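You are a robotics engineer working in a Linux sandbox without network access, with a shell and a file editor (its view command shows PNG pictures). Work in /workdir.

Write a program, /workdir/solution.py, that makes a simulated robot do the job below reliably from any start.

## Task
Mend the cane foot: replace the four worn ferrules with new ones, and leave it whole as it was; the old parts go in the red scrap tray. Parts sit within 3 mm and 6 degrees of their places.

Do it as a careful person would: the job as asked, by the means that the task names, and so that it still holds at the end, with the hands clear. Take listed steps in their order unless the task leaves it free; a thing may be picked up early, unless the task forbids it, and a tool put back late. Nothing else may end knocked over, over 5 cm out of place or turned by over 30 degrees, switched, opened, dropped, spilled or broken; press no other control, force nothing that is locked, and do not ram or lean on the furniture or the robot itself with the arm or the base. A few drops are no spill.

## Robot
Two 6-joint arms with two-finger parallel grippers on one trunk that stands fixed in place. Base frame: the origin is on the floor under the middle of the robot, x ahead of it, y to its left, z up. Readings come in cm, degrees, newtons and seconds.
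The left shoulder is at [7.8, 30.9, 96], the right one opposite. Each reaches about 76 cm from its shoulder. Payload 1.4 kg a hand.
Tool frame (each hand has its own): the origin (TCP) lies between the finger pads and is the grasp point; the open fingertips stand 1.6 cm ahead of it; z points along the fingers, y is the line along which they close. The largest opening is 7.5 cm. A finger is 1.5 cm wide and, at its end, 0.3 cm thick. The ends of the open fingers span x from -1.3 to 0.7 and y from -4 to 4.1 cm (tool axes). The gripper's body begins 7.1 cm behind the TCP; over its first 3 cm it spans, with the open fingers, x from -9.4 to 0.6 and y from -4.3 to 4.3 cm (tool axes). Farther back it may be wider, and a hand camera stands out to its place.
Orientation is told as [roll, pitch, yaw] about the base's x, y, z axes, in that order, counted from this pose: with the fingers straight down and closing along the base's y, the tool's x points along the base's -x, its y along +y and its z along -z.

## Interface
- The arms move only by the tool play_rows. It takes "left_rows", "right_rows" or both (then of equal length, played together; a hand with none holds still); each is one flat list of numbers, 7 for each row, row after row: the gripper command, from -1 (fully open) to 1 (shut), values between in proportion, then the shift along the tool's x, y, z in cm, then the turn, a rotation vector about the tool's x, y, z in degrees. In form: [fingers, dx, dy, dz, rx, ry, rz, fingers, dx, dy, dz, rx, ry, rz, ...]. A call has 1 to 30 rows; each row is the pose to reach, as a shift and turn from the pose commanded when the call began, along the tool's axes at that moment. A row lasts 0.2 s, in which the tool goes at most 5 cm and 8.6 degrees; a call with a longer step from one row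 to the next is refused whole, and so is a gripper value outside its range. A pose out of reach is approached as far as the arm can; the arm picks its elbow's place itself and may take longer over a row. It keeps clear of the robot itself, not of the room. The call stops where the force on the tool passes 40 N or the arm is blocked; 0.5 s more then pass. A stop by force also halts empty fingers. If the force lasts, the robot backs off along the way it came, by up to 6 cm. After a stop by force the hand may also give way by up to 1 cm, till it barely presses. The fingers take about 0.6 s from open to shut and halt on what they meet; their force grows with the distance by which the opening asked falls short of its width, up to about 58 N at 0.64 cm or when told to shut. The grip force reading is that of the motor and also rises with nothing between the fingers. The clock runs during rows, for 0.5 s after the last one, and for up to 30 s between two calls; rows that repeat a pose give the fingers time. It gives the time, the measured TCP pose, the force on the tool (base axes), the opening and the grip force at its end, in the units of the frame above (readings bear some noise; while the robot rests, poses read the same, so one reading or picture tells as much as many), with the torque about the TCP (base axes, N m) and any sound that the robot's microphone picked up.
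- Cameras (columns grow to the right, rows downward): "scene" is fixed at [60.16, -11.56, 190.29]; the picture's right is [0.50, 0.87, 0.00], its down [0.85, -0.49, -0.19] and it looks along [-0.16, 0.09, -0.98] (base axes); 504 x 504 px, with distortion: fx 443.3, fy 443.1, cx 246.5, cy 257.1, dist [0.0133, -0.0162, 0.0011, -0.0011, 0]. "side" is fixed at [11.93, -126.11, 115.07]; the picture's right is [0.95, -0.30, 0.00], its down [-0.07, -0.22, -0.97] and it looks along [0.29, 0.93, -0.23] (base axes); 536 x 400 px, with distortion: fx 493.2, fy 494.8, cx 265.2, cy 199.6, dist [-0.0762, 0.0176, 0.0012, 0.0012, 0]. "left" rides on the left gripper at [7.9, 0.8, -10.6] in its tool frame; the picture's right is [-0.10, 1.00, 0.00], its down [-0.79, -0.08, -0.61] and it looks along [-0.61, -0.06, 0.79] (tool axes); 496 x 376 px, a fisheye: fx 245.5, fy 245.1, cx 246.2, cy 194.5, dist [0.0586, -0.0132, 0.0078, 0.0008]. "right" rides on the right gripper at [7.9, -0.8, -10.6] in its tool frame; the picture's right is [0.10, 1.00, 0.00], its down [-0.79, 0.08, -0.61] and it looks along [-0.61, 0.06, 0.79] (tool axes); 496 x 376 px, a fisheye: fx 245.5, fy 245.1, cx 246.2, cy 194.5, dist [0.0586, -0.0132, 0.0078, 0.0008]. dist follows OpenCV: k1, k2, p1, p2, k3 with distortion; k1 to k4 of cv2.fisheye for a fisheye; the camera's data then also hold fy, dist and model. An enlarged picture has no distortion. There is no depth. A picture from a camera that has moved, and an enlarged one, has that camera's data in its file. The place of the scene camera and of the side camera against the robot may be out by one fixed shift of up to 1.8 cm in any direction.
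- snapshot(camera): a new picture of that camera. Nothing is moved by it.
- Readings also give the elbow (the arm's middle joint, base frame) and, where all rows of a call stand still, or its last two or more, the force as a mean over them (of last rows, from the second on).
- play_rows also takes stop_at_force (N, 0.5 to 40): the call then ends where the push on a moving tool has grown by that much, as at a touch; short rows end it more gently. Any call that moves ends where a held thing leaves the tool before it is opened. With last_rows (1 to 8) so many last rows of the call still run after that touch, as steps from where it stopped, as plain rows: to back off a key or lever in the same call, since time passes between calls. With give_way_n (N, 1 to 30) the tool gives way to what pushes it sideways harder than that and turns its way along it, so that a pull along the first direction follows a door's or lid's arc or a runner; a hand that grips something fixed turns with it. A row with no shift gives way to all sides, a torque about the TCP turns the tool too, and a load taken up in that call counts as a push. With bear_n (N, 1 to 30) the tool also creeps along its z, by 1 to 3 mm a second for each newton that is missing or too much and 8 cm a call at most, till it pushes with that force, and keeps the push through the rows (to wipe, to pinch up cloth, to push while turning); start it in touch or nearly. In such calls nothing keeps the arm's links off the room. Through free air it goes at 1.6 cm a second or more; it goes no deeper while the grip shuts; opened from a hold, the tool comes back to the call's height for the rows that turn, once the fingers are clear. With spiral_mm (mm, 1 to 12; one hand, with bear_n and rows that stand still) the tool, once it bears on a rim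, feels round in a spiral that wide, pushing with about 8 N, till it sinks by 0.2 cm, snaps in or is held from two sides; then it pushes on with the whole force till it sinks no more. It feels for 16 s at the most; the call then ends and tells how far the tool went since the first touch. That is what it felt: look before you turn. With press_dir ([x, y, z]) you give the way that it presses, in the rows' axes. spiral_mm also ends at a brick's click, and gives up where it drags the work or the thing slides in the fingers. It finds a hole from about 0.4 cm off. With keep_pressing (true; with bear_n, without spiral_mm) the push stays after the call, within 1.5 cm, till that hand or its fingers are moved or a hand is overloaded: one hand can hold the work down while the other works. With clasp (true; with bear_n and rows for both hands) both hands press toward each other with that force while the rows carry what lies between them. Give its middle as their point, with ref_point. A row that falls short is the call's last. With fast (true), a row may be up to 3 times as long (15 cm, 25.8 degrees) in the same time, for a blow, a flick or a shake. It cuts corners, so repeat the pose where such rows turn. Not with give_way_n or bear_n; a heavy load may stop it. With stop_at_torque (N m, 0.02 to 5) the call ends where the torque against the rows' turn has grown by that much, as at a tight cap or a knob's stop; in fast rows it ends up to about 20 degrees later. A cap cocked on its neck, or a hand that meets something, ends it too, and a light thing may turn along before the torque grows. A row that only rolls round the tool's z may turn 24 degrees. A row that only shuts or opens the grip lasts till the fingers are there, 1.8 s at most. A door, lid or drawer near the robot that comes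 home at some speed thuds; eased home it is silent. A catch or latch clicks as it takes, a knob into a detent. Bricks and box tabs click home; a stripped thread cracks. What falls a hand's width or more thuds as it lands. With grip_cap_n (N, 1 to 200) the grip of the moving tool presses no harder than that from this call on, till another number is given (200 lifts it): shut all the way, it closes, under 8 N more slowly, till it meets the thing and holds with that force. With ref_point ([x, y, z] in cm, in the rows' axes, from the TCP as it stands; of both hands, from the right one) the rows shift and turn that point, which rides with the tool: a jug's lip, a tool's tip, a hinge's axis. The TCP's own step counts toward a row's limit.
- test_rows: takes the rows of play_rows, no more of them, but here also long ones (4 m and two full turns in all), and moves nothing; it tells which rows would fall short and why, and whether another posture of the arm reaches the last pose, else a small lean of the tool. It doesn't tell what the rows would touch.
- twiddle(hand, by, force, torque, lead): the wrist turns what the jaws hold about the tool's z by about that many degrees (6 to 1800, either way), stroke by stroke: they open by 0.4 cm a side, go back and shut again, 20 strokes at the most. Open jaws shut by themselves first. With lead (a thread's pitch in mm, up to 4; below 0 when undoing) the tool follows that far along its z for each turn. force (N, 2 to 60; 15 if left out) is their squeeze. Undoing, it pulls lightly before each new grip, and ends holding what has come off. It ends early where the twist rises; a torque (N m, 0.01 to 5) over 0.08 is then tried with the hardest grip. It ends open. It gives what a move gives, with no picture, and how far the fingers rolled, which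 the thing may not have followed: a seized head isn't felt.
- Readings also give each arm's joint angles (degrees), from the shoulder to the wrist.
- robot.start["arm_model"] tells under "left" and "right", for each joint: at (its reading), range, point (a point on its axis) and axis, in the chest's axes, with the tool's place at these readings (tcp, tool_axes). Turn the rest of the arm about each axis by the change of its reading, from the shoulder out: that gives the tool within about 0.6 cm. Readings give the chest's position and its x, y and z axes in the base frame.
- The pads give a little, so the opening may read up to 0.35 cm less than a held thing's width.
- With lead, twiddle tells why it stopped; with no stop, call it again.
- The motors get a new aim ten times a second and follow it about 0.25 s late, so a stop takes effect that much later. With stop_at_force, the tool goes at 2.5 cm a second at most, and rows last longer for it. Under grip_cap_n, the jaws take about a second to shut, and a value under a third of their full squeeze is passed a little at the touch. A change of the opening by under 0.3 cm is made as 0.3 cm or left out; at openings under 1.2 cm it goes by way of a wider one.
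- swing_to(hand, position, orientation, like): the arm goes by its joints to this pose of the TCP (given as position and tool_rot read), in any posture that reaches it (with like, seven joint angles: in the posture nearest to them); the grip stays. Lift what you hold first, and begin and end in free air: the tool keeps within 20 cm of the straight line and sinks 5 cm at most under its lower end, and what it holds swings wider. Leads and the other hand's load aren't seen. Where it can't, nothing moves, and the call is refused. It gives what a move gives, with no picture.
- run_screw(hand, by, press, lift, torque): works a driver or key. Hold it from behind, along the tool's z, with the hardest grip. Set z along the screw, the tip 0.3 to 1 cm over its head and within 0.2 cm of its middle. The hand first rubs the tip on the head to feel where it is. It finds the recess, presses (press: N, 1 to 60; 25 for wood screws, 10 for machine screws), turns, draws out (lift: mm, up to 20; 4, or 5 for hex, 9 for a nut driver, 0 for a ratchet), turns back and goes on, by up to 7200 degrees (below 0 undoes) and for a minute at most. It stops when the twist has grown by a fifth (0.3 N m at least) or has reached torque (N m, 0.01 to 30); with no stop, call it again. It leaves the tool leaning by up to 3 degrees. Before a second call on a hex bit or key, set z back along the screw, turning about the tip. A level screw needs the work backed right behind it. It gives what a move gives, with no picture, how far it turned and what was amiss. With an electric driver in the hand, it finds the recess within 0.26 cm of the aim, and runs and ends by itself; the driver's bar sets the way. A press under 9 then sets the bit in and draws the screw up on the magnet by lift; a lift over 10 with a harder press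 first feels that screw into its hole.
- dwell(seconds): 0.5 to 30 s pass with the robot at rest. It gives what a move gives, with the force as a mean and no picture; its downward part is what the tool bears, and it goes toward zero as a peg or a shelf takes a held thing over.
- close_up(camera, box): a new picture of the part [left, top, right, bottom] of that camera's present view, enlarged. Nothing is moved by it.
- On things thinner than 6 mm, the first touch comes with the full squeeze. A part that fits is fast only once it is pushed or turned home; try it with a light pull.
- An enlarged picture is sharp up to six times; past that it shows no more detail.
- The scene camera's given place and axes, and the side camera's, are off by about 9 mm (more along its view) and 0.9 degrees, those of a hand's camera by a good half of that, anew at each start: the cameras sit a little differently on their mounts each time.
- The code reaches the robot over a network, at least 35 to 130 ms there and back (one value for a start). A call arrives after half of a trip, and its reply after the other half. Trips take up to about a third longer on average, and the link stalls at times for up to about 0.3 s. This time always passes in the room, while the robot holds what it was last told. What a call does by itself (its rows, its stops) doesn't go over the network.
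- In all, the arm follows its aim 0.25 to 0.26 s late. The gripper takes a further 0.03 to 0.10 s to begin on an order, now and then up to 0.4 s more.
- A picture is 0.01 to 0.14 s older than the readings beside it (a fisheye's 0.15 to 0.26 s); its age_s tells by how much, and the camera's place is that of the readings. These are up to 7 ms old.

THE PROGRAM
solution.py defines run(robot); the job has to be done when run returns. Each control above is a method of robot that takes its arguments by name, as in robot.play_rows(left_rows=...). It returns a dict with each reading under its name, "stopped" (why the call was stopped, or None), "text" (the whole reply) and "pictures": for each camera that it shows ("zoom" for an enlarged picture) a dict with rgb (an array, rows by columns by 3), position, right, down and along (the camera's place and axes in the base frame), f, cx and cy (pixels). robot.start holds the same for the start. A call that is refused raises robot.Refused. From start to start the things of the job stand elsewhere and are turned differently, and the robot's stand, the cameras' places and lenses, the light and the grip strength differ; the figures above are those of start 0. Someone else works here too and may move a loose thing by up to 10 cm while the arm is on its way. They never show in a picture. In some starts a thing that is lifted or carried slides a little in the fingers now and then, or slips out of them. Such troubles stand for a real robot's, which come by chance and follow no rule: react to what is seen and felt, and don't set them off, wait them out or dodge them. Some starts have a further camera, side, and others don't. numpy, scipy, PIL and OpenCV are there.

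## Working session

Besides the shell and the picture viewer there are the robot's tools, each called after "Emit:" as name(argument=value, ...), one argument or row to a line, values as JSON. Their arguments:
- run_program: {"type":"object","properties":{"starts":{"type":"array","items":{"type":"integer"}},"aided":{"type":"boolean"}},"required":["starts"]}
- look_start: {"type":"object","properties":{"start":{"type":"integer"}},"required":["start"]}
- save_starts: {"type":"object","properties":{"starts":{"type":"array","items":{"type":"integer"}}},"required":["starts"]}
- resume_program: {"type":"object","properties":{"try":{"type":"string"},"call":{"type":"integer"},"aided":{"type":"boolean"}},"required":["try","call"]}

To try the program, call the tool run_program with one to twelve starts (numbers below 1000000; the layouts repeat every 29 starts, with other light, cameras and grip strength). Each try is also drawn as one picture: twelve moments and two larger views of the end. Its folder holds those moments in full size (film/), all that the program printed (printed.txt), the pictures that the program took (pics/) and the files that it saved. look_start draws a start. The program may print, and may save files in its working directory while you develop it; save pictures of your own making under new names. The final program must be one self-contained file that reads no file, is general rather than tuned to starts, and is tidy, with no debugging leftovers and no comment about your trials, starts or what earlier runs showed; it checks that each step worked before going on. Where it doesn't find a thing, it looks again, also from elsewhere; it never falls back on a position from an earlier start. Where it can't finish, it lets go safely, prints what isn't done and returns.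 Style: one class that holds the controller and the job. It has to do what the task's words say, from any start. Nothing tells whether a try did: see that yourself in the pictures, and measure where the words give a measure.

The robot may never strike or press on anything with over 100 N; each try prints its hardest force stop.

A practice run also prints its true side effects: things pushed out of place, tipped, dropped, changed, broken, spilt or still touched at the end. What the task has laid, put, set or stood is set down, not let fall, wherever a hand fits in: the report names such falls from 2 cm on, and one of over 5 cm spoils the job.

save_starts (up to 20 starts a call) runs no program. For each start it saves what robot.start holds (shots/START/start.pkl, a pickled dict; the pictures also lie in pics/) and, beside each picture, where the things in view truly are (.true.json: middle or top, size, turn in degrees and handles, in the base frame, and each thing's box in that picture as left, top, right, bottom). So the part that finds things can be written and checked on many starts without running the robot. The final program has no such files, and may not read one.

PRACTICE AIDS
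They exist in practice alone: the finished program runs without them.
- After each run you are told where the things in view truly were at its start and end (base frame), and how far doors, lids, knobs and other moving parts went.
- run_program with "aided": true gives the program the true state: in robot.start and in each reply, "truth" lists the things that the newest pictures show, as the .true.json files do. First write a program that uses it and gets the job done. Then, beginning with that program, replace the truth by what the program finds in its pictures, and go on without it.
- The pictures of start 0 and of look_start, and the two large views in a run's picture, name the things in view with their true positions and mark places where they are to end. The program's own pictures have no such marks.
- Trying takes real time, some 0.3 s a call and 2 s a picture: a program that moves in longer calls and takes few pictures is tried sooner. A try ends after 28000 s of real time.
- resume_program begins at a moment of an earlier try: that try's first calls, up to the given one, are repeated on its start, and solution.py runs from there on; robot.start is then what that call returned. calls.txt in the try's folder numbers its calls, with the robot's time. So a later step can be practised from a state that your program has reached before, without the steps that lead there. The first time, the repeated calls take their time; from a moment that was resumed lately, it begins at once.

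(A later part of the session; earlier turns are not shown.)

```bash
cd /workdir && ls -la . src dev runs && wc -l src/*.py && cat src/a_geom.py src/b_arm.py
```

```text
.:
total 72
drwxr-xr-x  8 agent agent  4096 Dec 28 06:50 .
drwxr-xr-x 22 root  root   4096 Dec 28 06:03 ..
drwxr-xr-x  2 agent agent  4096 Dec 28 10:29 dev
drwxr-xr-x  2 agent agent  4096 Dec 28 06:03 pics
drwxr-xr-x 22 agent agent  4096 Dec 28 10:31 runs
drwxr-xr-x 42 agent agent  4096 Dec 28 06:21 shots
-rw-r--r--  1 agent agent 39926 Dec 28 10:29 solution.py
drwxr-xr-x  2 agent agent  4096 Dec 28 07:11 src
drwxr-xr-x  3 agent agent  4096 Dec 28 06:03 start0

dev:
total 7356
drwxr-xr-x 2 agent agent    4096 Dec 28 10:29 .
drwxr-xr-x 8 agent agent    4096 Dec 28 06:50 ..
-rw-r--r-- 1 agent agent     671 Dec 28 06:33 a1.py
-rw-r--r-- 1 agent agent    1496 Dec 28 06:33 a2.py
-rw-r--r-- 1 agent agent     689 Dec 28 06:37 a3.py
-rw-r--r-- 1 agent agent    1212 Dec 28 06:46 a4.py
-rw-r--r-- 1 agent agent     901 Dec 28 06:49 a5.py
-rw-r--r-- 1 agent agent     676 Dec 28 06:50 a6.py
-rw-r--r-- 1 agent agent    3684 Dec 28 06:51 a7.py
-rw-r--r-- 1 agent agent    1147 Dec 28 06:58 b1.py
-rw-r--r-- 1 agent agent     325 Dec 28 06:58 b2.py
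-rw-r--r-- 1 agent agent    1209 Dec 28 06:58 b3.py
-rw-r--r-- 1 agent agent    3535 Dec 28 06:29 base0.py
-rw-r--r-- 1 agent agent     308 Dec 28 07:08 build.py
-rw-r--r-- 1 agent agent    1292 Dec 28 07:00 c1.py
-rw-r--r-- 1 agent agent     444 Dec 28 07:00 c2.py
-rw-r--r-- 1 agent agent     864 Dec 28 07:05 c3.py
-rw-r--r-- 1 agent agent     917 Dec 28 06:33 cam0.py
-rw-r--r-- 1 agent agent    4575 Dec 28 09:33 dbg.py
-rw-r--r-- 1 agent agent    1119 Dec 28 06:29 e1.py
-rw-r--r-- 1 agent agent     823 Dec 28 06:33 e2.py
-rw-r--r-- 1 agent agent    1338 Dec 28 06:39 e3.py
-rw-r--r-- 1 agent agent     911 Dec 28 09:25 k1.py
-rw-r--r-- 1 agent agent    1024 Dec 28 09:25 k2.py
-rw-r--r-- 1 agent agent    2433 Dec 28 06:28 kin.py
-rw-r--r-- 1 agent agent    1419 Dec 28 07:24 lg.py
-rw-r--r-- 1 agent agent 2124566 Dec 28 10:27 m1.png
-rw-r--r-- 1 agent agent  957978 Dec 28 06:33 m2.png
-rw-r--r-- 1 agent agent 4207957 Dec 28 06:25 m3.png
-rw-r--r-- 1 agent agent    1489 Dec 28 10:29 mkexp.py
-rw-r--r-- 1 agent agent   11468 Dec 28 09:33 mock.py
-rw-r--r-- 1 agent agent     519 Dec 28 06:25 mont.py
-rw-r--r-- 1 agent agent     442 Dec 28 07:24 pn.py
-rw-r--r-- 1 agent agent     981 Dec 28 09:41 r1.py
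-rw-r--r-- 1 agent agent    1107 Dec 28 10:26 s1.py
-rw-r--r-- 1 agent agent   83464 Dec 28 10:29 solution_010.py
-rw-r--r-- 1 agent agent     917 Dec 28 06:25 sum.py
-rw-r--r-- 1 agent agent    1053 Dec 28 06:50 vis.py

runs:
total 88
drwxr-xr-x 22 agent agent 4096 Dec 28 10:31 .
drwxr-xr-x  8 agent agent 4096 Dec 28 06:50 ..
drwxr-xr-x  4 agent agent 4096 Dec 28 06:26 003_start0
drwxr-xr-x  4 agent agent 4096 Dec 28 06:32 004_start0
drwxr-xr-x  4 agent agent 4096 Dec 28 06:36 005_start0
drwxr-xr-x  3 agent agent 4096 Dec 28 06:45 006_start0
drwxr-xr-x  4 agent agent 4096 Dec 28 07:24 007_start0
drwxr-xr-x  4 agent agent 4096 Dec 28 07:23 007_start2
drwxr-xr-x  4 agent agent 4096 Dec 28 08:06 008_start0
drwxr-xr-x  4 agent agent 4096 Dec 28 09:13 008_start1
drwxr-xr-x  4 agent agent 4096 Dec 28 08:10 008_start12
drwxr-xr-x  4 agent agent 4096 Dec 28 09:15 008_start16
drwxr-xr-x  4 agent agent 4096 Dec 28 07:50 008_start4
drwxr-xr-x  4 agent agent 4096 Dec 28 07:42 008_start9
drwxr-xr-x  4 agent agent 4096 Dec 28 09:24 009_start16
drwxr-xr-x  4 agent agent 4096 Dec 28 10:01 010_start0
drwxr-xr-x  4 agent agent 4096 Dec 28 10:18 010_start1
drwxr-xr-x  4 agent agent 4096 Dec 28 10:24 010_start12
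drwxr-xr-x  4 agent agent 4096 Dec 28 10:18 010_start16
drwxr-xr-x  4 agent agent 4096 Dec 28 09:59 010_start4
drwxr-xr-x  4 agent agent 4096 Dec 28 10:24 010_start9
drwxr-xr-x  3 agent agent 4096 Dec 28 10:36 011_start4

src:
total 100
drwxr-xr-x 2 agent agent  4096 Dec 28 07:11 .
drwxr-xr-x 8 agent agent  4096 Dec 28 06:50 ..
-rw-r--r-- 1 agent agent 13768 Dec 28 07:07 a_geom.py
-rw-r--r-- 1 agent agent  4801 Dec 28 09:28 b_arm.py
-rw-r--r-- 1 agent agent 10204 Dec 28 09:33 c_scene.py
-rw-r--r-- 1 agent agent  9152 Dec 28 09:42 d_plan.py
-rw-r--r-- 1 agent agent 41046 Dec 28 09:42 e_job.py
  292 src/a_geom.py
   92 src/b_arm.py
  193 src/c_scene.py
  157 src/d_plan.py
  783 src/e_job.py
 1517 total
"""Mend a four-legged cane foot: pull off the worn ferrules, scrap them, push on new ones.

Lengths are in cm and angles in radians, unless a name or comment says degrees.
A ferrule's axis points from its open mouth to its head.
"""
from itertools import chain
from types import SimpleNamespace as Record

import cv2
import numpy as np
from scipy.linalg import block_diag
from scipy.spatial.transform import Rotation

HANDS = ("left", "right")
UP = np.array([0.0, 0.0, 1.0])
FINGERS_DOWN = np.diag([-1.0, 1.0, -1.0])
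rad = np.radians

# The parts. A solid is a list of convex pieces, each a list of (radius, place along the axis).
FERRULE = ([(1.2, -2.0), (1.4, 0.85)], [(1.4, 0.85), (1.6, 1.05), (1.6, 1.85), (1.45, 2.0)])
ROD = ([(0.8, -3.6), (0.8, 0.0)],)      # the straight end of a leg, from its top down


# ---------------------------------------------------------------- geometry

def unit(v):
    v = np.asarray(v, float)
    return v / (np.linalg.norm(v, axis=-1, keepdims=True) + 1e-12)


def turn(vector):
    """Rotation matrices of rotation vectors."""
    vector = np.asarray(vector, float)
    return Rotation.from_rotvec(vector.reshape(-1, 3)).as_matrix().reshape(vector.shape[:-1] + (3, 3))


def turn_vector(matrix):
    return Rotation.from_matrix(matrix).as_rotvec()


def turn_between(a, b):
    """The smallest rotation that takes direction a to direction b."""
    return turn(unit(np.cross(a, b)) * angle_between(a, b))


def angle_between(a, b):
    return np.arccos(np.clip(np.sum(unit(a) * unit(b), axis=-1), -1, 1))


def frame_along(axis):
    """Rotations whose third column is the axis, and whose first is level."""
    first = unit(np.cross(UP + [1e-6, 0, 0], axis))
    return np.stack([first, np.cross(axis, first), axis], axis=-1)


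def heading(angle):
    angle = np.asarray(angle, float)
    return np.stack([np.cos(angle), np.sin(angle), 0 * angle], axis=-1)


def tool_rotation(azimuth, tilt, lean=0.0):
    """Fingers pointing down, tipped by tilt toward the azimuth, then leant sideways about that direction."""
    azimuth, tilt, lean = (np.asarray(a, float)[..., None] for a in np.broadcast_arrays(azimuth, tilt, lean))
    return turn(azimuth * UP) @ turn(lean * [1, 0, 0]) @ turn(tilt * [0, -1, 0]) @ FINGERS_DOWN


def grid(*values):
    """Every combination of the values, as one flat array for each."""
    return [a.ravel() for a in np.meshgrid(*values, indexing="ij")]


# ---------------------------------------------------------------- cameras

def view_of(picture):
    u, _, v = np.linalg.svd(np.array([picture["right"], picture["down"], picture["along"]], float).T)
    return Record(rgb=np.asarray(picture["rgb"]), pos=np.array(picture["position"], float), rot=u @ v,
                  f=np.array([picture["f"], picture.get("fy", picture["f"])], float),
                  c=np.array([picture["cx"], picture["cy"]], float),
                  model=picture.get("model"), dist=picture.get("dist"), slopes={},
                  hidden=np.zeros(np.shape(picture["rgb"])[:2], np.float32))


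def distort(view, xy):
    """From the ideal image plane to the lens's."""
    r2 = np.sum(xy ** 2, axis=-1, keepdims=True)
    if view.model == "fisheye":
        r = np.sqrt(r2) + 1e-9
        t = np.arctan(r)
        return xy * t / r * np.polyval([*view.dist[::-1], 1.0], t * t)
    if view.model == "radial":
        k1, k2, p1, p2, k3 = view.dist
        r2 = np.minimum(r2, 1.5)
        slant = 2 * (xy[..., :1] * p2 + xy[..., 1:] * p1)
        return xy * (np.polyval([k3, k2, k1, 1.0], r2) + slant) + r2 * [p2, p1]
    return xy


def project(view, points):
    local = (np.asarray(points, float) - view.pos) @ view.rot
    return distort(view, local[..., :2] / np.maximum(local[..., 2:], 1e-3)) * view.f + view.c


def on_level(view, pixels, height):
    """Where the rays through these pixels meet a level plane."""
    goal = (np.asarray(pixels, float) - view.c) / view.f
    xy = goal.copy()
    for _ in range(20):
        xy = xy + (goal - distort(view, xy))
    ray = np.concatenate([xy, np.ones_like(xy[..., :1])], axis=-1) @ view.rot.T
    return view.pos + ray * (height - view.pos[2]) / ray[..., 2:]


def in_picture(view, pixels, margin=2):
    height, width = view.rgb.shape[:2]
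    return np.all((pixels > margin) & (pixels < np.array([width, height]) - 1 - margin), axis=-1)


def sample(image, pixels):
    """Interpolated values of an image at an array of pixels."""
    flat = np.clip(pixels, -9999, 9999).astype(np.float32).reshape(-1, 2)
    padded = np.resize(flat, (-(-len(flat) // 1000), 1000, 2))
    values = cv2.remap(image, padded, None, cv2.INTER_LINEAR, borderMode=cv2.BORDER_CONSTANT)
    return values.reshape((-1,) + image.shape[2:])[:len(flat)].reshape(pixels.shape[:-1] + image.shape[2:])


def tones(rgb):
    """Log brightness, and warmth (log of red over blue), which shadows hardly lower."""
    rgb = rgb.astype(np.float32) + 10
    return np.dstack([np.log(rgb.mean(axis=2)), np.log(rgb[..., 0] / rgb[..., 2])])


# ---------------------------------------------------------------- fitting outlines to pictures

def solid_outline(solid, count=130, floor=-np.inf):
    """An outline function for a turned solid: points on its silhouette, and outward normals in the picture.

    Whatever lies lower along the axis than floor is left out."""
    angles = np.linspace(0, 2 * np.pi, 96, endpoint=False)
    pieces = [np.concatenate([r * heading(angles) + s * UP for r, s in rings]) for rings in solid]

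    def outline(view, pos, rot):
        hulls = []
        for piece in pieces:
            pixels = project(view, pos + piece @ rot.T)
            order = cv2.convexHull(pixels.astype(np.float32), returnPoints=False).ravel()
            order = np.append(order, order[0])
            hulls.append((piece[order], pixels[order]))
        spacing = sum(np.linalg.norm(np.diff(p, axis=0), axis=1).sum() for _, p in hulls) / count
        points, normals = [], []
        for k, (corners, pixels) in enumerate(hulls):
            steps = np.diff(pixels, axis=0)
            run = np.r_[0, np.cumsum(np.linalg.norm(steps, axis=1))]
            at = np.arange(spacing / 2, run[-1], spacing)
            side = np.searchsorted(run, at) - 1
            part = ((at - run[side]) / (run[side + 1] - run[side]))[:, None]
            point = corners[side] + part * (corners[side + 1] - corners[side])
            pixel = pixels[side] + part * steps[side]
            normal = unit(steps[side, ::-1] * [1, -1])
            normal *= np.sign(np.sum(normal * (pixel - pixels.mean(axis=0)), axis=1))[:, None]
            keep = point[:, 2] > floor
            for _, other in hulls[:k] + hulls[k + 1:]:
                other = other.astype(np.float32)
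                keep &= [cv2.pointPolygonTest(other, (float(u), float(v)), True) < -1 for u, v in pixel]
            points.append(point[keep])
            normals.append(normal[keep])
        return pos + np.concatenate(points) @ rot.T, np.concatenate(normals)

    return outline


def joined_outline(*outlines):
    return lambda view, pos, rot: tuple(map(np.concatenate, zip(*(outline(view, pos, rot) for outline in outlines))))


def line_outline(lines, spacing=0.2):
    """An outline function for fixed polylines; outward is to the left of their way in the picture."""
    starts, ways = [], []
    for line in lines:
        for a, b in zip(line[:-1], line[1:]):
            count = max(1, round(np.linalg.norm(b - a) / spacing))
            starts += [a + (b - a) * (k + 0.5) / count for k in range(count)]
            ways += [unit(b - a)] * count
    starts, ways = np.array(starts), np.array(ways)

    def outline(view, pos, rot):
        points = pos + starts @ rot.T
        along = project(view, points + 0.01 * ways @ rot.T) - project(view, points)
        return points, unit(along[:, ::-1] * [1, -1])

    return outline


def edge_strength(view, pixels, normals, blur, shade):
    """How much the picture looks like the rim of a thing of that shade at each pixel, from about 0 to 1."""
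    blur = 2 ** (round(2 * np.log2(blur)) / 2)
    if blur not in view.slopes:
        smooth = cv2.GaussianBlur(tones(view.rgb), (0, 0), blur) * np.float32(2.5 * blur / 8)
        view.slopes[blur] = np.dstack([cv2.Sobel(smooth, -1, 1, 0), cv2.Sobel(smooth, -1, 0, 1)])
    slopes = sample(view.slopes[blur], pixels)
    nx, ny = normals[:, :1].astype(np.float32), normals[:, 1:].astype(np.float32)
    across = slopes[..., :2] * nx + slopes[..., 2:] * ny
    along = np.abs(slopes[..., :2] * ny - slopes[..., 2:] * nx)
    light, warm = across[..., 0], across[..., 1]
    if shade == "black":
        step = light + 1.5 * warm
    elif shade == "grey":
        step = np.abs(light) + np.maximum(2.5 * warm, -warm)
    else:
        step = 1.5 * np.abs(light) + 1.5 * np.abs(warm)
    return np.maximum(np.tanh((step - 0.7 * (along[..., 0] + along[..., 1])) / 0.6), -0.2)


def linearise(view, outline, pos, rot, basis):
    """The outline's visible pixels, their normals, how they move with each column of the basis, and their share."""
    points, normals = outline(view, pos, rot)
    pixels = project(view, points)
    seen = in_picture(view, pixels, 3) & (sample(view.hidden, pixels) < 0.5)
    points, normals, pixels = points[seen], normals[seen], pixels[seen]
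    moves = basis[:3].T[:, None] + np.cross(basis[3:].T[:, None], points - pos)
    return pixels, normals, (project(view, points + 0.01 * moves) - pixels) / 0.01, seen.mean()


def fit_outline(view, outline, pos, rots, spread, lean, shade, frame=np.eye(3), tries=3):
    """The pose near pos and one of the rots at which the outline best follows the picture's edges.

    spread (cm) and lean (radians) tell how unsure the given pose is along and about the frame's axes.
    The result's score is about 1 for a crisp, whole outline."""
    rng = np.random.default_rng(0)
    basis = block_diag(frame * spread, frame * lean)

    def posed(rot, z):
        change = basis @ z
        return pos + change[:3], turn(change[3:]) @ rot

    def search(rot, z, offsets, blur):
        pixels, normals, motion, _ = linearise(view, outline, *posed(rot, z), basis)
        if len(pixels) < 12:
            return z + offsets, np.full(len(offsets), -1.0), np.zeros((len(offsets), 2))
        some = slice(None, None, max(1, len(pixels) // 50))
        moved = (offsets @ motion[:, some].reshape(6, -1)).reshape(len(offsets), -1, 2)
        score = edge_strength(view, pixels[some] + moved, normals[some], blur, shade).mean(axis=1)
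        return z + offsets, score - 0.006 * np.sum((z + offsets) ** 2, axis=1), moved.mean(axis=1)

    pixels, _, motion, _ = linearise(view, outline, pos, rots[0], basis)
    best = Record(pos=pos, rot=rots[0], axis=rots[0][:, 2], score=0.0, rank=-1.0)
    if len(pixels) < 12:
        return best
    reach = np.sqrt(np.mean(np.sum(motion ** 2, axis=2), axis=1)) + 1e-6
    coarse = float(np.clip(reach.max() / 7, 1.5, np.ptp(pixels, axis=0).max() / 18 + 1.5))
    offsets = rng.normal(size=(max(1200, 7000 // len(rots)), 6)) * np.where(reach > 0.6 * reach.max(), 1.5, 0.9)
    zs, scores, shifts = map(np.concatenate, zip(*(search(rot, np.zeros(6), offsets, coarse) for rot in rots)))
    rots = np.repeat(rots, len(offsets), axis=0)
    for _ in range(tries):
        first = int(np.argmax(scores))
        z, rot, cloud = zs[first], rots[first], np.diag(np.minimum(1.0, 2.5 * coarse / reach))
        scores[(np.linalg.norm(shifts - shifts[first], axis=1) < 3 * coarse) & (rots[:, :, 2] @ rot[:, 2] > 0.8)] = -9
        for blur in np.geomspace(coarse, 1.4, 5):
            tried, score, _ = search(rot, z, rng.normal(size=(500, len(cloud))) @ cloud, blur)
            elite = tried[np.argsort(-score)[:25]]
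            z = elite[:8].mean(axis=0)
            cloud = np.vstack([(elite - z) / 4, np.diag(np.minimum(0.3, 0.3 * blur / reach))])
        for width in (4.0, 3.0, 2.0, 2.0):
            z = z + snap_to_edges(view, *linearise(view, outline, *posed(rot, z), basis)[:3], z, width, shade)
        place, rot = posed(rot, z)
        pixels, normals, _, seen = linearise(view, outline, place, rot, basis)
        if len(pixels) >= 12:
            score = float(edge_strength(view, pixels, normals, 1.4, shade).mean()) * min(1.0, seen / 0.45)
            if score - 0.004 * z @ z > best.rank:
                best = Record(pos=place, rot=rot, axis=rot[:, 2], score=score, rank=score - 0.004 * z @ z)
    return best


def snap_to_edges(view, pixels, normals, motion, z, width, shade):
    """One least-squares step that lays the outline on the nearest edges, to a fraction of a pixel."""
    if len(pixels) < 12:
        return np.zeros(6)
    offsets = np.arange(-width - 1, width + 1.01, 0.5)
    line = pixels + offsets[:, None, None] * normals
    smooth = cv2.GaussianBlur(view.rgb.astype(np.float32), (0, 0), 1.0)
    slope = np.linalg.norm(sample(smooth, line + 0.5 * normals) - sample(smooth, line - 0.5 * normals), axis=2)
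    peak = np.argmax(slope[1:-1] * np.exp(-0.5 * (offsets[1:-1, None] / width) ** 2), axis=0) + 1
    column = np.arange(len(pixels))
    before, top, after = (slope[peak + k, column] for k in (-1, 0, 1))
    found = offsets[peak] + 0.5 * np.clip((after - before) / (2 * (2 * top - before - after) + 1e-6), -1, 1)
    trust = np.clip(edge_strength(view, line[peak, column], normals, 1.4, shade), 0, 1) * 40 / len(pixels)
    trust *= top >= np.maximum(before, after) - 0.5
    slopes = np.sum(motion * normals, axis=2).T
    step = np.zeros(6)
    for scale in (width, width / 2, width / 3, width / 3):
        weight = 4 * trust / (1 + ((found - slopes @ step) / scale) ** 2) ** 2
        step = np.linalg.solve(slopes.T * weight @ slopes + np.eye(6), slopes.T @ (weight * found) - z)
    return step
from a_geom import *


# ---------------------------------------------------------------- the arms
# Joint vectors: bearing, upper arm's rise, elbow, wrist pitch, wrist yaw, wrist roll.

FINGERS_AHEAD = np.array([[0.0, 0, 1], [0, 1, 0], [-1, 0, 0]])
TUCKED = rad([108, -95, -85, 0, 0])                 # all joints but the bearing, with the hand drawn in
FRICTION = rad([0.35, 0.8, 0.85, 1.1, 0.6, 0.6])    # how far a moving joint trails its command, to begin with

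STIFFNESS = np.array([80.0, 80, 80, 10, 10, 10])    # N m per radian


def read_pose(reading, hand):
    rot = Rotation.from_euler("xyz", reading[hand + "_tool_rot"], degrees=True).as_matrix() @ FINGERS_DOWN
    return np.array(reading[hand + "_position"], float), rot


def arm_geometry(start, hand):
    """Link lengths and joint limits, from the robot's own model."""
    model = start["arm_model"][hand]
    real = np.linalg.norm(model["axis"], axis=1) > 0.5
    axes = unit(np.array(model["axis"])[real])
    points = np.array(model["point"])[real] + start["chest position"]
    tcp = np.array(model["tcp"]) + start["chest position"]
    rot = Rotation.from_matrix(np.array(model["tool_axes"]).T).as_matrix()
    ahead = unit((points[3] - points[0]) * [1, 1, 0])
    wrist = points[4] + axes[4] * (axes[4] @ (points[5] - points[4]))
    places = [(p - points[0]) @ ahead + 1j * p[2] for p in (*points[1:4], wrist)]
    arm = Record(base=points[0] * [1, 1, 0], shoulder=places[0], links=np.abs(np.diff(places)),
                 wrist=(wrist - tcp) @ rot, limits=np.tile([[-9.0], [9.0]], 6))
    joints = inverse(arm, tcp, rot)[0]
    signs = np.sign(np.sum(axes * turn_vector(forward(arm, joints + 0.01 * np.eye(6))[1] @ rot.T), axis=1))
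    travel = rad(np.array(model["range"])[real] - np.array(model["at"])[real, None])
    arm.limits = np.sort(joints + signs * travel.T, axis=0)
    return arm


def skeleton(arm, joints):
    """The shoulder, elbow, pitch joint and wrist centre."""
    steps = arm.links * np.exp(1j * np.cumsum(joints[..., 1:4], axis=-1))
    places = arm.shoulder + np.concatenate([0 * steps[..., :1], np.cumsum(steps, axis=-1)], axis=-1)
    return arm.base + places.real[..., None] * heading(joints[..., :1]) + places.imag[..., None] * UP


def forward(arm, joints):
    angles = np.stack([-joints[..., 1:4].sum(axis=-1), joints[..., 4], joints[..., 5]], axis=-1)
    wrist = Rotation.from_euler("YZX", angles.reshape(-1, 3)).as_matrix().reshape(angles.shape + (3,))
    rot = turn(joints[..., :1] * UP) @ wrist @ FINGERS_AHEAD
    return skeleton(arm, joints)[..., 3, :] - rot @ arm.wrist, rot


def inverse(arm, pos, rot):
    """The joints for tool poses, and how far they are from the nearest limit (below zero: out of reach)."""
    wrist = pos + rot @ arm.wrist - arm.base
    bearing = np.arctan2(wrist[..., 1], wrist[..., 0])
    m = turn(-bearing[..., None] * UP) @ rot @ FINGERS_AHEAD.T
    pitch = np.arctan2(m[..., 2, 0], m[..., 0, 0])
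    yaw, roll = np.arcsin(np.clip(m[..., 1, 0], -1, 1)), np.arctan2(-m[..., 1, 2], m[..., 1, 1])
    upper, fore, neck = arm.links
    span = np.hypot(wrist[..., 0], wrist[..., 1]) + 1j * wrist[..., 2] - neck * np.exp(1j * pitch) - arm.shoulder
    elbow = -np.arccos(np.clip((np.abs(span) ** 2 - upper ** 2 - fore ** 2) / (2 * upper * fore), -1, 0.995))
    rise = np.angle(span / (upper + fore * np.exp(1j * elbow)))
    joints = np.stack([bearing, rise, elbow, pitch - rise - elbow, yaw, roll], axis=-1)
    margin = np.minimum(joints - arm.limits[0], arm.limits[1] - joints).min(axis=-1)
    return joints, np.minimum(margin, rad(4) * (upper + fore - 0.5 - np.abs(span)))


def strain(arm, joints, force):
    """How far past a posture the joints must be commanded for the tool to exert a force, and no twist."""
    levers = (forward(arm, joints + 1e-4 * np.eye(6))[0] - forward(arm, joints)[0]) / 1e-4 / 100
    return levers @ force / STIFFNESS


def row_counts(arm, path):
    """How many rows each step of a path of postures takes at full speed."""
    pos, rot = forward(arm, path)
    cosine = (np.sum(rot[..., 1:, :, :] * rot[..., :-1, :, :], axis=(-1, -2)) - 1) / 2
    return np.maximum(np.linalg.norm(np.diff(pos, axis=-2), axis=-1) / 4.2, np.arccos(np.clip(cosine, -1, 1)) / rad(7.4))


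def paced(arm, path, pace):
    """One posture for each row along a path, setting off and arriving gently."""
    if len(path) == 2:
        path = np.linspace(*path, 8)
    run = np.r_[0, np.cumsum(row_counts(arm, path))] / pace
    for count in range(1, 999):
        rows = np.arange(count)
        strides = np.minimum(1, np.minimum((rows + 1) / 1.5, (count - rows) / 2.5))
        if strides.sum() >= run[-1]:
            break
    return np.stack([np.interp(np.cumsum(strides) / strides.sum() * run[-1], run, joint) for joint in path.T], axis=1)
```

```bash
cd /workdir && cat src/c_scene.py
```

```text
from b_arm import *


# ---------------------------------------------------------------- finding things on the table

LEG_PLACES = np.array([[-6.0, -8.5, 0], [-6, 8.5, 0], [6, 8.5, 0], [6, -8.5, 0]])
TRAY_HALF, TRAY_HEIGHT = np.array([10.0, 7.5]), 3.5
BOARD_HALF, BOARD_HEIGHT = 6.25, 1.2
PEG_PLACES = np.array([[-3.0, -3, 0], [-3, 3, 0], [3, 3, 0], [3, -3, 0]])
CELL = 1 / 3                                # of the plan, a picture of the work area from straight above
PLAN_CORNER = np.array([-15.0, -100.0])
PLAN_XY = PLAN_CORNER + CELL * np.dstack(np.mgrid[:330, :600])


def plan_of(view, height, image=None):
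    points = np.dstack([PLAN_XY, np.full(PLAN_XY.shape[:2], height)])
    return sample(view.rgb if image is None else image, project(view, points))


def plan_value(plan, points):
    return sample(plan.astype(np.float32), (np.asarray(points)[..., :2] - PLAN_CORNER)[..., ::-1] / CELL)


def ring_mean(plan, inner, outer):
    radius = np.hypot(*np.mgrid[-12:13, -12:13]) * CELL
    ring = ((radius >= inner) & (radius <= outer)).astype(np.float32)
    return cv2.filter2D(plan.astype(np.float32), -1, ring / ring.sum())


def peaks(plan, count, apart):
    """The highest points of a plan, no two closer than apart, as x, y and value."""
    plan, found = plan.copy(), []
    for _ in range(count):
        row, column = np.unravel_index(np.argmax(plan), plan.shape)
        found.append([*PLAN_XY[row, column], plan[row, column]])
        cv2.circle(plan, (int(column), int(row)), int(apart / CELL), -9.0, -1)
    return np.array(found)


def redness(rgb):
    """Above 0.25 on the tray, near zero on grey, below zero on wood."""
    logs = np.log(rgb.astype(np.float32) + 10)
    return logs[..., 0] - 2 * logs[..., 1] + logs[..., 2]


def depth_inside(mask):
    """How far each place of a plan lies inside a region; below zero outside it."""
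    mask = mask.astype(np.uint8)
    inside, outside = (np.minimum(cv2.distanceTransform(m, cv2.DIST_L2, 5), 999) for m in (mask, 1 - mask))
    return CELL * (inside - outside)


def largest_region(mask):
    count, labels, stats, _ = cv2.connectedComponentsWithStats(mask.astype(np.uint8))
    return labels == 1 + np.argmax(stats[1:, cv2.CC_STAT_AREA]) if count > 1 else labels > 0


def filled_hull(mask):
    filled = np.zeros(mask.shape, np.uint8)
    if mask.any():
        cv2.fillConvexPoly(filled, cv2.convexHull(cv2.findNonZero(mask.astype(np.uint8))), 1)
    return filled > 0


def table_regions(view, table):
    """How deep each place lies inside the table's top, and inside the leaflet that stands on it."""
    plan = plan_of(view, table)
    light, warmth = np.moveaxis(tones(plan), 2, 0)
    wood = (warmth > 0.55) & (redness(plan) < -0.05)
    lit = np.percentile(light[wood], 80)
    wood = ring_mean(wood & (light > lit - 0.5), 0, 2) > 0.95
    top = depth_inside(filled_hull(wood & largest_region(depth_inside(wood) > -10))) > -1.5
    pale = (warmth < 0.5) & (light > lit - 0.3) & (plan_of(view, table, view.hidden) < 0.5)
    printed = ring_mean(pale, 0, 3) * ring_mean(pale & (light > ring_mean(light, 0, 1) + 0.08), 0, 4)
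    paper = filled_hull(largest_region(ring_mean(pale & top & (ring_mean(printed > 0.04, 0, 4) > 0.1), 0, 1) > 0.7))
    return depth_inside(top), depth_inside(paper)


def rubber_spots(plan):
    """How much each place looks like a ferrule: a dull or dark patch among warm or bright tones."""
    light, warmth = np.moveaxis(tones(plan), 2, 0)
    darker, duller = (ring_mean(tone, 2.3, 3.3) - ring_mean(tone, 0, 1.2) for tone in (light, np.minimum(warmth, 0.9)))
    contrast = duller + 0.25 * np.minimum(darker, 1) + 2 * np.minimum(darker + 0.1, 0)
    ground = ring_mean((warmth > 0.55) | (light > np.percentile(light, 90)), 2.3, 4)
    return contrast * np.minimum(ground / 0.7, 1) * (ring_mean(plan.any(axis=2), 0, 2) > 0.99)


def looks_worn(view, ferrule):
    """Worn ferrules are grey, hardly darker than the table; new ones are black."""
    ways = heading(rad(np.arange(0, 360, 15)))
    light = tones(view.rgb)[..., 0]
    own, around = (sample(light, project(view, ferrule.pos + reach * ways)) for reach in (0.8, 2.8))
    return bool(np.median(own) - np.percentile(around, 60) > -0.5)


def leg_wears(view, top):
    """What a picture from above shows at the top of a leg: "new" or "worn" rubber, or "bare" metal."""
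    pixels = project(view, top + np.concatenate([reach * heading(rad(np.arange(0, 360, 30))) for reach in (0.4, 0.8, 1.2)]))
    light, warmth = sample(cv2.blur(tones(view.rgb), (3, 3)), pixels).T
    if np.percentile(warmth, 85) > 0.55:
        return "bare"
    return "worn" if np.median(light) > np.percentile(tones(view.rgb)[..., 0], 75) - 0.55 else "new"


def shifted(plan, offset):
    """The plan's values at an offset from each place."""
    return cv2.warpAffine(plan, np.c_[np.eye(2), -offset[1::-1] / CELL], plan.shape[::-1])


def guess_cane(view, height):
    """The tops of four worn ferrules on the corners of the foot's rectangle, and how clear the faintest is.

    A worn top is a colourless bull's-eye: a bright dot, a dark ring and a pale rim."""
    plan = plan_of(view, height)
    light, warmth = np.moveaxis(tones(plan), 2, 0)
    ways = heading(rad(np.arange(0, 360, 45)))
    ring = np.array([shifted(light, 0.8 * way) for way in ways])
    rim = np.array([shifted(light, 1.25 * way) for way in ways])
    eyes = np.minimum(light - ring.max(axis=0), 0.15) + np.minimum(np.sort(rim - ring, axis=0)[2], 0.05)
    eyes -= np.maximum(ring_mean(warmth, 0, 1.3) - 0.5, 0) + np.maximum(ring.std(axis=0) - 0.06, 0)
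    tops = peaks(eyes, 30, 2.5)[:, :2] @ [1, 1j]
    first, second = (ends[:, None] for ends in grid(tops, tops))
    shape = LEG_PLACES @ [1, 1j, 0]
    stretch = (first - second) / 2 / shape[0]
    corners = (first + second) / 2 + stretch * shape
    corners = np.dstack([corners.real, corners.imag, np.full(corners.shape, height)])
    clearness = plan_value(cv2.dilate(eyes, np.ones((3, 3))), corners)
    score = np.where(np.abs(np.abs(stretch[:, 0]) - 1) < 0.18, clearness.min(axis=1) + clearness.mean(axis=1), -9)
    best = int(np.argmax(score))
    return view.pos + (corners[best] - view.pos) / np.abs(stretch[best]), float(clearness[best].min())


def find_tray(view, table, area):
    """The tray's middle and yaw whose silhouette best covers the red in a picture, and the share of it seen red."""
    reddest = cv2.blur(((redness(plan_of(view, table + 2)) > 0.25) & area).astype(np.float32), (45, 45))
    middle, around = peaks(reddest, 1, 1)[0], np.arange(-21, 21.1, 0.75)
    pixels = project(view, np.r_[middle[:2], table + TRAY_HEIGHT] + np.c_[tuple(grid(around, around, [0]))])
    pixels = pixels[in_picture(view, pixels) & (sample(view.hidden, pixels) < 0.5)]
    if len(pixels) < 20:
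        return Record(share=0.0)
    colours = sample(cv2.blur(view.rgb, (3, 3)), pixels)[None]
    red, warmth = redness(colours)[0], tones(colours)[0, :, 1]
    evidence = np.clip((red - 0.18) / 0.15, -1, 1) * np.where(red > 0.18, 1, np.clip((warmth - 0.4) / 0.2, 0, 1))
    levels = [((on_level(view, pixels, table + height) @ [1, 1j, 0]).astype(np.complex64), TRAY_HALF - inset)
              for height, inset in ((TRAY_HEIGHT, 0.0), (0.5, 0.7))]
    rng = np.random.default_rng(0)
    tried = np.c_[middle[:2] + 2.5 * rng.normal(size=(1500, 2)), rng.uniform(0, np.pi, 1500)]
    for width in (1.0, 0.5, 0.25, 0.1, 0.0):
        inside = False
        for places, half in levels:
            local = (places - (tried[:, :2] @ [1, 1j])[:, None]) * np.exp(-1j * tried[:, 2:])
            inside = inside | (np.abs(local.real) < half[0]) & (np.abs(local.imag) < half[1])
        order = np.argsort(1.5 * np.linalg.norm(tried[:, :2] - middle[:2], axis=1) - inside @ evidence)
        share = np.sum(evidence[inside[order[0]]] > 0.5) / max(inside[order[0]].sum(), 60)
        tried = np.repeat(tried[order[:15]], 15, axis=0) + width * rng.normal(size=(225, 3)) * [1, 1, 0.1]
    return Record(pos=np.r_[tried[0, :2], table], yaw=tried[0, 2], share=float(share))


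def depth_in_tray(tray, points):
    """How far inside the tray's rim the points lie, as seen from above."""
    return np.min(TRAY_HALF - np.abs((points[..., :2] - tray.pos[:2]) @ turn(tray.yaw * UP)[:2, :2]), axis=-1)


def tray_has_moved(view, tray):
    """Whether red shows well outside the place where the tray stood, or wood well inside it."""
    height, depth = tray.pos[2] + 2, depth_in_tray(tray, PLAN_XY)
    plan = plan_of(view, height)
    red, wood = redness(plan) > 0.25, (redness(plan) < -0.05) & (tones(plan)[..., 1] > 0.55)
    amiss = (red & (depth < -2) & (depth > -12)) | (wood & (depth > 2))
    return np.sum(amiss & (plan_of(view, height, view.hidden) < 0.5)) * CELL ** 2 > 8


def find_board(view, table):
    """The peg board is wood on wood: it is told by its straight rim and its four pegs."""
    plan = plan_of(view, table + BOARD_HEIGHT)
    light, warmth = np.moveaxis(tones(plan), 2, 0)
    wood = cv2.erode(((warmth > 0.6) & (redness(plan) < 0.1)).astype(np.float32), np.ones((3, 3)))
    smooth = cv2.GaussianBlur(light, (0, 0), 0.7)
    slope = np.dstack([cv2.Sobel(smooth, -1, 0, 1), cv2.Sobel(smooth, -1, 1, 0)]) / 8
    knobs = np.minimum(ring_mean(np.minimum(np.linalg.norm(slope, axis=2), 0.08) * wood, 0.3, 1.0), 0.04)
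    offsets = CELL * np.dstack(np.mgrid[-32:33, -32:33]) @ [1, 1j]
    best = Record(score=-1.0)
    for yaw in rad(np.arange(0, 90, 4)):
        local, score = offsets * np.exp(-1j * yaw), 0
        for across, along, normal in ((local.real, local.imag, yaw), (local.imag, local.real, yaw + np.pi / 2)):
            edge = np.abs(slope @ heading(normal)[:2]) - np.abs(slope @ heading(normal + np.pi / 2)[:2])
            rim = (np.abs(np.abs(across) - BOARD_HALF - 0.1) < 0.35) & (np.abs(along) < BOARD_HALF)
            score = score + cv2.filter2D((np.clip(edge, -0.04, 0.04) * wood).astype(np.float32), -1, rim / rim.sum())
        pegs = np.min([shifted(knobs, turn(yaw * UP) @ peg) for peg in PEG_PLACES], axis=0)
        x, y, value = peaks(score + pegs, 1, 1)[0]
        if value > best.score:
            best = Record(pos=np.array([x, y, table]), yaw=yaw, score=value)
    return best
```

```bash
cd /workdir && cat src/d_plan.py
```

```text
from c_scene import *


# ---------------------------------------------------------------- room for the hand

FOOT_HEIGHT, SOCKET_DEPTH = 12.4, 2.8       # table to a seated ferrule's top; how deep a leg goes into it
FULL_OPENING = 7.5
FIRM_GRIP, LIGHT_GRIP = 200, 3              # N; off its leg, a ferrule gives in a firm grip and no longer fits
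RELAY = 3.0                                 # what laying a ferrule down and taking it anew adds to a plan's cost
HOVER = 5.0                                 # how far above a grasp the hand stops to look
PINCH = np.array([-0.2, 0.0, 0.7])          # where the pads meet a ferrule, in the tool frame
LENS = np.array([7.9, 0.0, -10.6])          # roughly where a hand's camera is, in the tool frame
LYING = rad(82)                             # between the vertical and the axis of a ferrule that lies flat
HEAD = 1.4                                  # the middle of a ferrule's head, along its axis

# Balls (x, y, z, radius) that cover the hand, in the tool frame. A finger's y counts from its pad.
FINGER_BALLS = np.array([
    (-0.35, 0.15, 1.35, 0.25), (0.35, 0.15, 1.3, 0.25), (-1.2, 0.2, 0.4, 0.35), (0.35, 0.2, 0.2, 0.35),
    (-2.2, 0.4, -1.2, 0.55), (0.1, 0.4, -1.2, 0.6), (-3.2, 0.7, -3.0, 0.8), (-0.3, 0.8, -3.0, 1.0),
    (-1.0, 1.9, -5.8, 1.8), (-4.4, 1.2, -5.6, 1.4), (-8.2, 0.6, -6.5, 1.1)])
BODY_BALLS = np.array([(x, y, -8.7, 1.9) for x in (-7.6, -4.4, -1.2) for y in (-2.6, 2.6)] + [
    (-4.4, 0, -12, 3.2), (2, 0, -12, 0.7), (5, 0, -12, 0.7), (9, 0, -12, 2.3)])


def arm_balls(arm, joints, opening, hold=None):
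    """Balls that cover the hand, what it holds, and the arm; the last three are the upper arm's."""
    finger = FINGER_BALLS + [0, opening / 2, 0, 0]
    load = [] if hold is None else [(*(hold.pos + s * hold.axis), 1.6) for s in (-1, 1)]
    hand = np.vstack([finger, finger * [1, -1, 1, 1], *load, BODY_BALLS])
    doubt = 0.06 * np.maximum(np.linalg.norm(hand[:, :3], axis=1) - 2, 0)
    pos, rot = forward(arm, joints)
    shoulder, elbow, neck, wrist = np.moveaxis(skeleton(arm, joints), -2, 0)
    pitch = joints[..., 1:4].sum(axis=-1)[..., None]
    motor = wrist + 5.5 * (np.cos(pitch) * UP - np.sin(pitch) * heading(joints[..., 0]))
    links = [wrist, motor, *np.linspace(neck, elbow, 5), *np.linspace(elbow, shoulder, 4)[1:]]
    centres = np.concatenate([pos[..., None, :] + hand[:, :3] @ np.swapaxes(rot, -1, -2), np.stack(links, axis=-2)], -2)
    return centres, np.r_[hand[:, 3] + doubt, 4.5, 5.0, [6.0] * 5, [5.0] * 3]


def block(pos, half, rot=np.eye(3), rounding=0.0, soft=False):
    """A rounded box that is in the way. Touching a soft one does no harm, but may spoil a grasp."""
    return Record(pos=np.asarray(pos, float), half=np.asarray(half, float), rot=rot, rounding=rounding, soft=soft)


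def bar(a, b, radius, soft=False):
    return block((a + b) / 2, [0, 0, np.linalg.norm(b - a) / 2], frame_along(unit(b - a)), radius, soft)


def distance_to(obstacle, points):
    beyond = np.abs((points - obstacle.pos) @ obstacle.rot) - obstacle.half
    x, y, z = np.moveaxis(beyond, -1, 0)
    outside = np.maximum(beyond, 0)
    inside = np.minimum(np.maximum(np.maximum(x, y), z), 0)
    return np.sqrt(np.einsum("...i,...i", outside, outside)) + inside - obstacle.rounding


def gaps(room, arm, joints, opening, hold=None):
    """For each posture, the smallest gaps to the table, to hard things and to soft things."""
    centres, radii = arm_balls(arm, joints, opening, hold)
    camera, upper_arm = centres[:, -11], centres[:, -4:]
    hard = np.linalg.norm(upper_arm - camera[:, None], axis=2).min(axis=1) - 7.5
    centres, radii = centres[:, :-3], radii[:-3]
    height = centres[..., 2] - room.table
    soft = np.min((height - 2.5 * plan_value(room.paper, centres)) / 2.7 - radii, axis=1)
    for obstacle in room.blocks:
        which = np.flatnonzero(distance_to(obstacle, centres[:, -12]) < 25)
        least = soft if obstacle.soft else hard
        least[which] = np.minimum(least[which], np.min(distance_to(obstacle, centres[which]) - radii, axis=1))
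    return np.min(height - radii, axis=1), hard, soft


def pose_costs(room, arm, pos, rot, opening, rises=(0, HOVER / 2, HOVER)):
    """How awkward each tool pose is, the way straight down to it included; infinite where it can't be done."""
    costs = np.full(len(pos), np.inf)
    which = np.flatnonzero((rot[:, 2, 2] < -np.cos(rad(66))) & (np.abs(rot[:, 2, 1]) < 0.3))
    joints, margin = inverse(arm, pos[which] + np.multiply.outer(rises, UP)[:, None], rot[which])
    margin = margin.min(axis=0)
    reached = margin > rad(4)
    if not reached.any():
        return costs
    which, joints, margin = which[reached], joints[:, reached], margin[reached]
    table, hard, soft = (gap.reshape(len(rises), -1).min(axis=0) for gap in gaps(room, arm, joints.reshape(-1, 6), opening))
    sight = pos[which] + np.multiply.outer([0.3, 0.45, 0.6, 0.75], rot[which] @ LENS + HOVER * UP)
    clear = np.min([distance_to(obstacle, sight).min(axis=0) for obstacle in room.blocks if not obstacle.soft], axis=0)
    cost = (3 * np.maximum(1 - margin / rad(16), 0) ** 2 + 4 * np.maximum(0.55 - table, 0)
            + 3 * np.maximum(1 - hard / 2, 0) ** 2 + 2 * np.maximum(0.7 - soft, 0) + 2 * np.maximum(1.3 - clear, 0)
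            + 3 * np.abs(rot[which, 2, 1]) + (rot[which, 2, 0] + 0.25) ** 2 + 0.1 * joints[0, :, 5] ** 2)
    costs[which] = np.where((table > 0.15) & (hard > 0), cost, np.inf)
    return costs


def ferrule_axis(way, tilt):
    way, tilt = np.broadcast_arrays(way, tilt)
    return np.sin(tilt)[..., None] * heading(way) + np.cos(tilt)[..., None] * UP


def hold_across(slope, place=HEAD, pinch=PINCH):
    """A ferrule between the pads; it would stand mouth down with the tool tilted by slope."""
    axis = -np.array([np.sin(slope), 0, np.cos(slope)])
    return Record(pos=pinch - place * axis, axis=axis, width=3.2, cost=0.0 if place == HEAD else 1.5)


def hold_askew(way, tilt):
    """A lying ferrule end to end or aslant between the pads, for places where the hand can't turn far enough."""
    return Record(pos=PINCH + [0, 0, 0.2], axis=ferrule_axis(way, LYING) @ tool_rotation(0, tilt),
                  width=4.0 * abs(np.sin(way)) + 3.2 * abs(np.cos(way)), cost=1.5 + 3 * abs(np.sin(2 * way)))


HEAD_HOLDS = [hold_across(slope) for slope in rad(np.arange(-180, 180, 5))]
HOLDS = (HEAD_HOLDS + [hold_across(slope, -0.4) for slope in rad(np.arange(-180, 180, 5))]
         + list(map(hold_askew, *grid(rad([-155, -115, -90, -65, -25, 25, 65, 90, 115, 155]), rad([5, 20, 35, 45])))))


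def tool_poses(hold, places, axes):
    """The tool poses that put a held ferrule at each place with each axis: one for every roll about that axis."""
    first = unit(np.cross([0, 1.0, 0] if abs(hold.axis[1]) < 0.7 else UP, hold.axis))
    inside = np.stack([np.cross(hold.axis, first), -first, hold.axis])
    rot = frame_along(axes)[:, None] @ (turn(rad(np.arange(0, 360, 7.5))[:, None] * UP) @ inside)
    return places[:, None] - rot @ hold.pos, rot


def best_poses(room, arm, holds, places, axes, **how):
    """For each hold and each pose of the ferrule: the least cost, and the tool pose that has it."""
    pos, rot = (np.array(part) for part in zip(*(tool_poses(hold, places, axes) for hold in holds)))
    costs = np.empty(pos.shape[:3])
    for width in {hold.width for hold in holds}:
        some = np.array([hold.width == width for hold in holds])
        costs[some] = pose_costs(room, arm, pos[some].reshape(-1, 3), rot[some].reshape(-1, 3, 3), width + 1.6,
                                 **how).reshape(costs[some].shape)
    best = (*np.indices(costs.shape[:2]), np.argmin(costs, axis=2))
    return costs[best], pos[best], rot[best]


def resting_height(axis):
    """How high a ferrule's middle is when its lowest point touches the ground."""
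    radius, place = np.concatenate(FERRULE).T
    return np.max(radius * np.hypot(axis[..., :1], axis[..., 1:2]) - place * axis[..., 2:], axis=-1)


def route(room, arm, goal):
    """The stretches of a short, safe way from the arm's posture to the goal, or None."""
    def ways_out(joints):
        pos, rot = forward(arm, joints)
        rises = np.array([3.0, 7, 12, 18])[:, None]
        raised, margin = inverse(arm, pos + rises * UP - rises ** 2 / 40 * heading(joints[0]), np.tile(rot, (4, 1, 1)))
        return [joints, *raised[margin > 0], np.r_[joints[0], TUCKED]]

    corners = np.array([(arm.joints, a, b, goal) for a in ways_out(arm.joints) for b in ways_out(goal)])
    stretches = [np.linspace(corners[:, k], corners[:, k + 1], count, axis=1) for k, count in enumerate((8, 30, 8))]
    paths = np.concatenate(stretches, axis=1)
    gap = np.min(gaps(room, arm, paths.reshape(-1, 6), arm.opening, arm.hold), axis=0).reshape(len(paths), -1)
    lengths = row_counts(arm, paths)
    cost = np.sum(lengths * (1 + 12 * np.exp(-np.maximum(gap[:, 1:], -5) / 0.8)), axis=1)
    best = int(np.argmin(cost))
    if gap[best].min() < min(0, gap[best, 0], gap[best, -1]) - 0.7:
        return None
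    return [stretch[best] for stretch in stretches if np.ptp(stretch[best], axis=0).max() > 1e-6]
```

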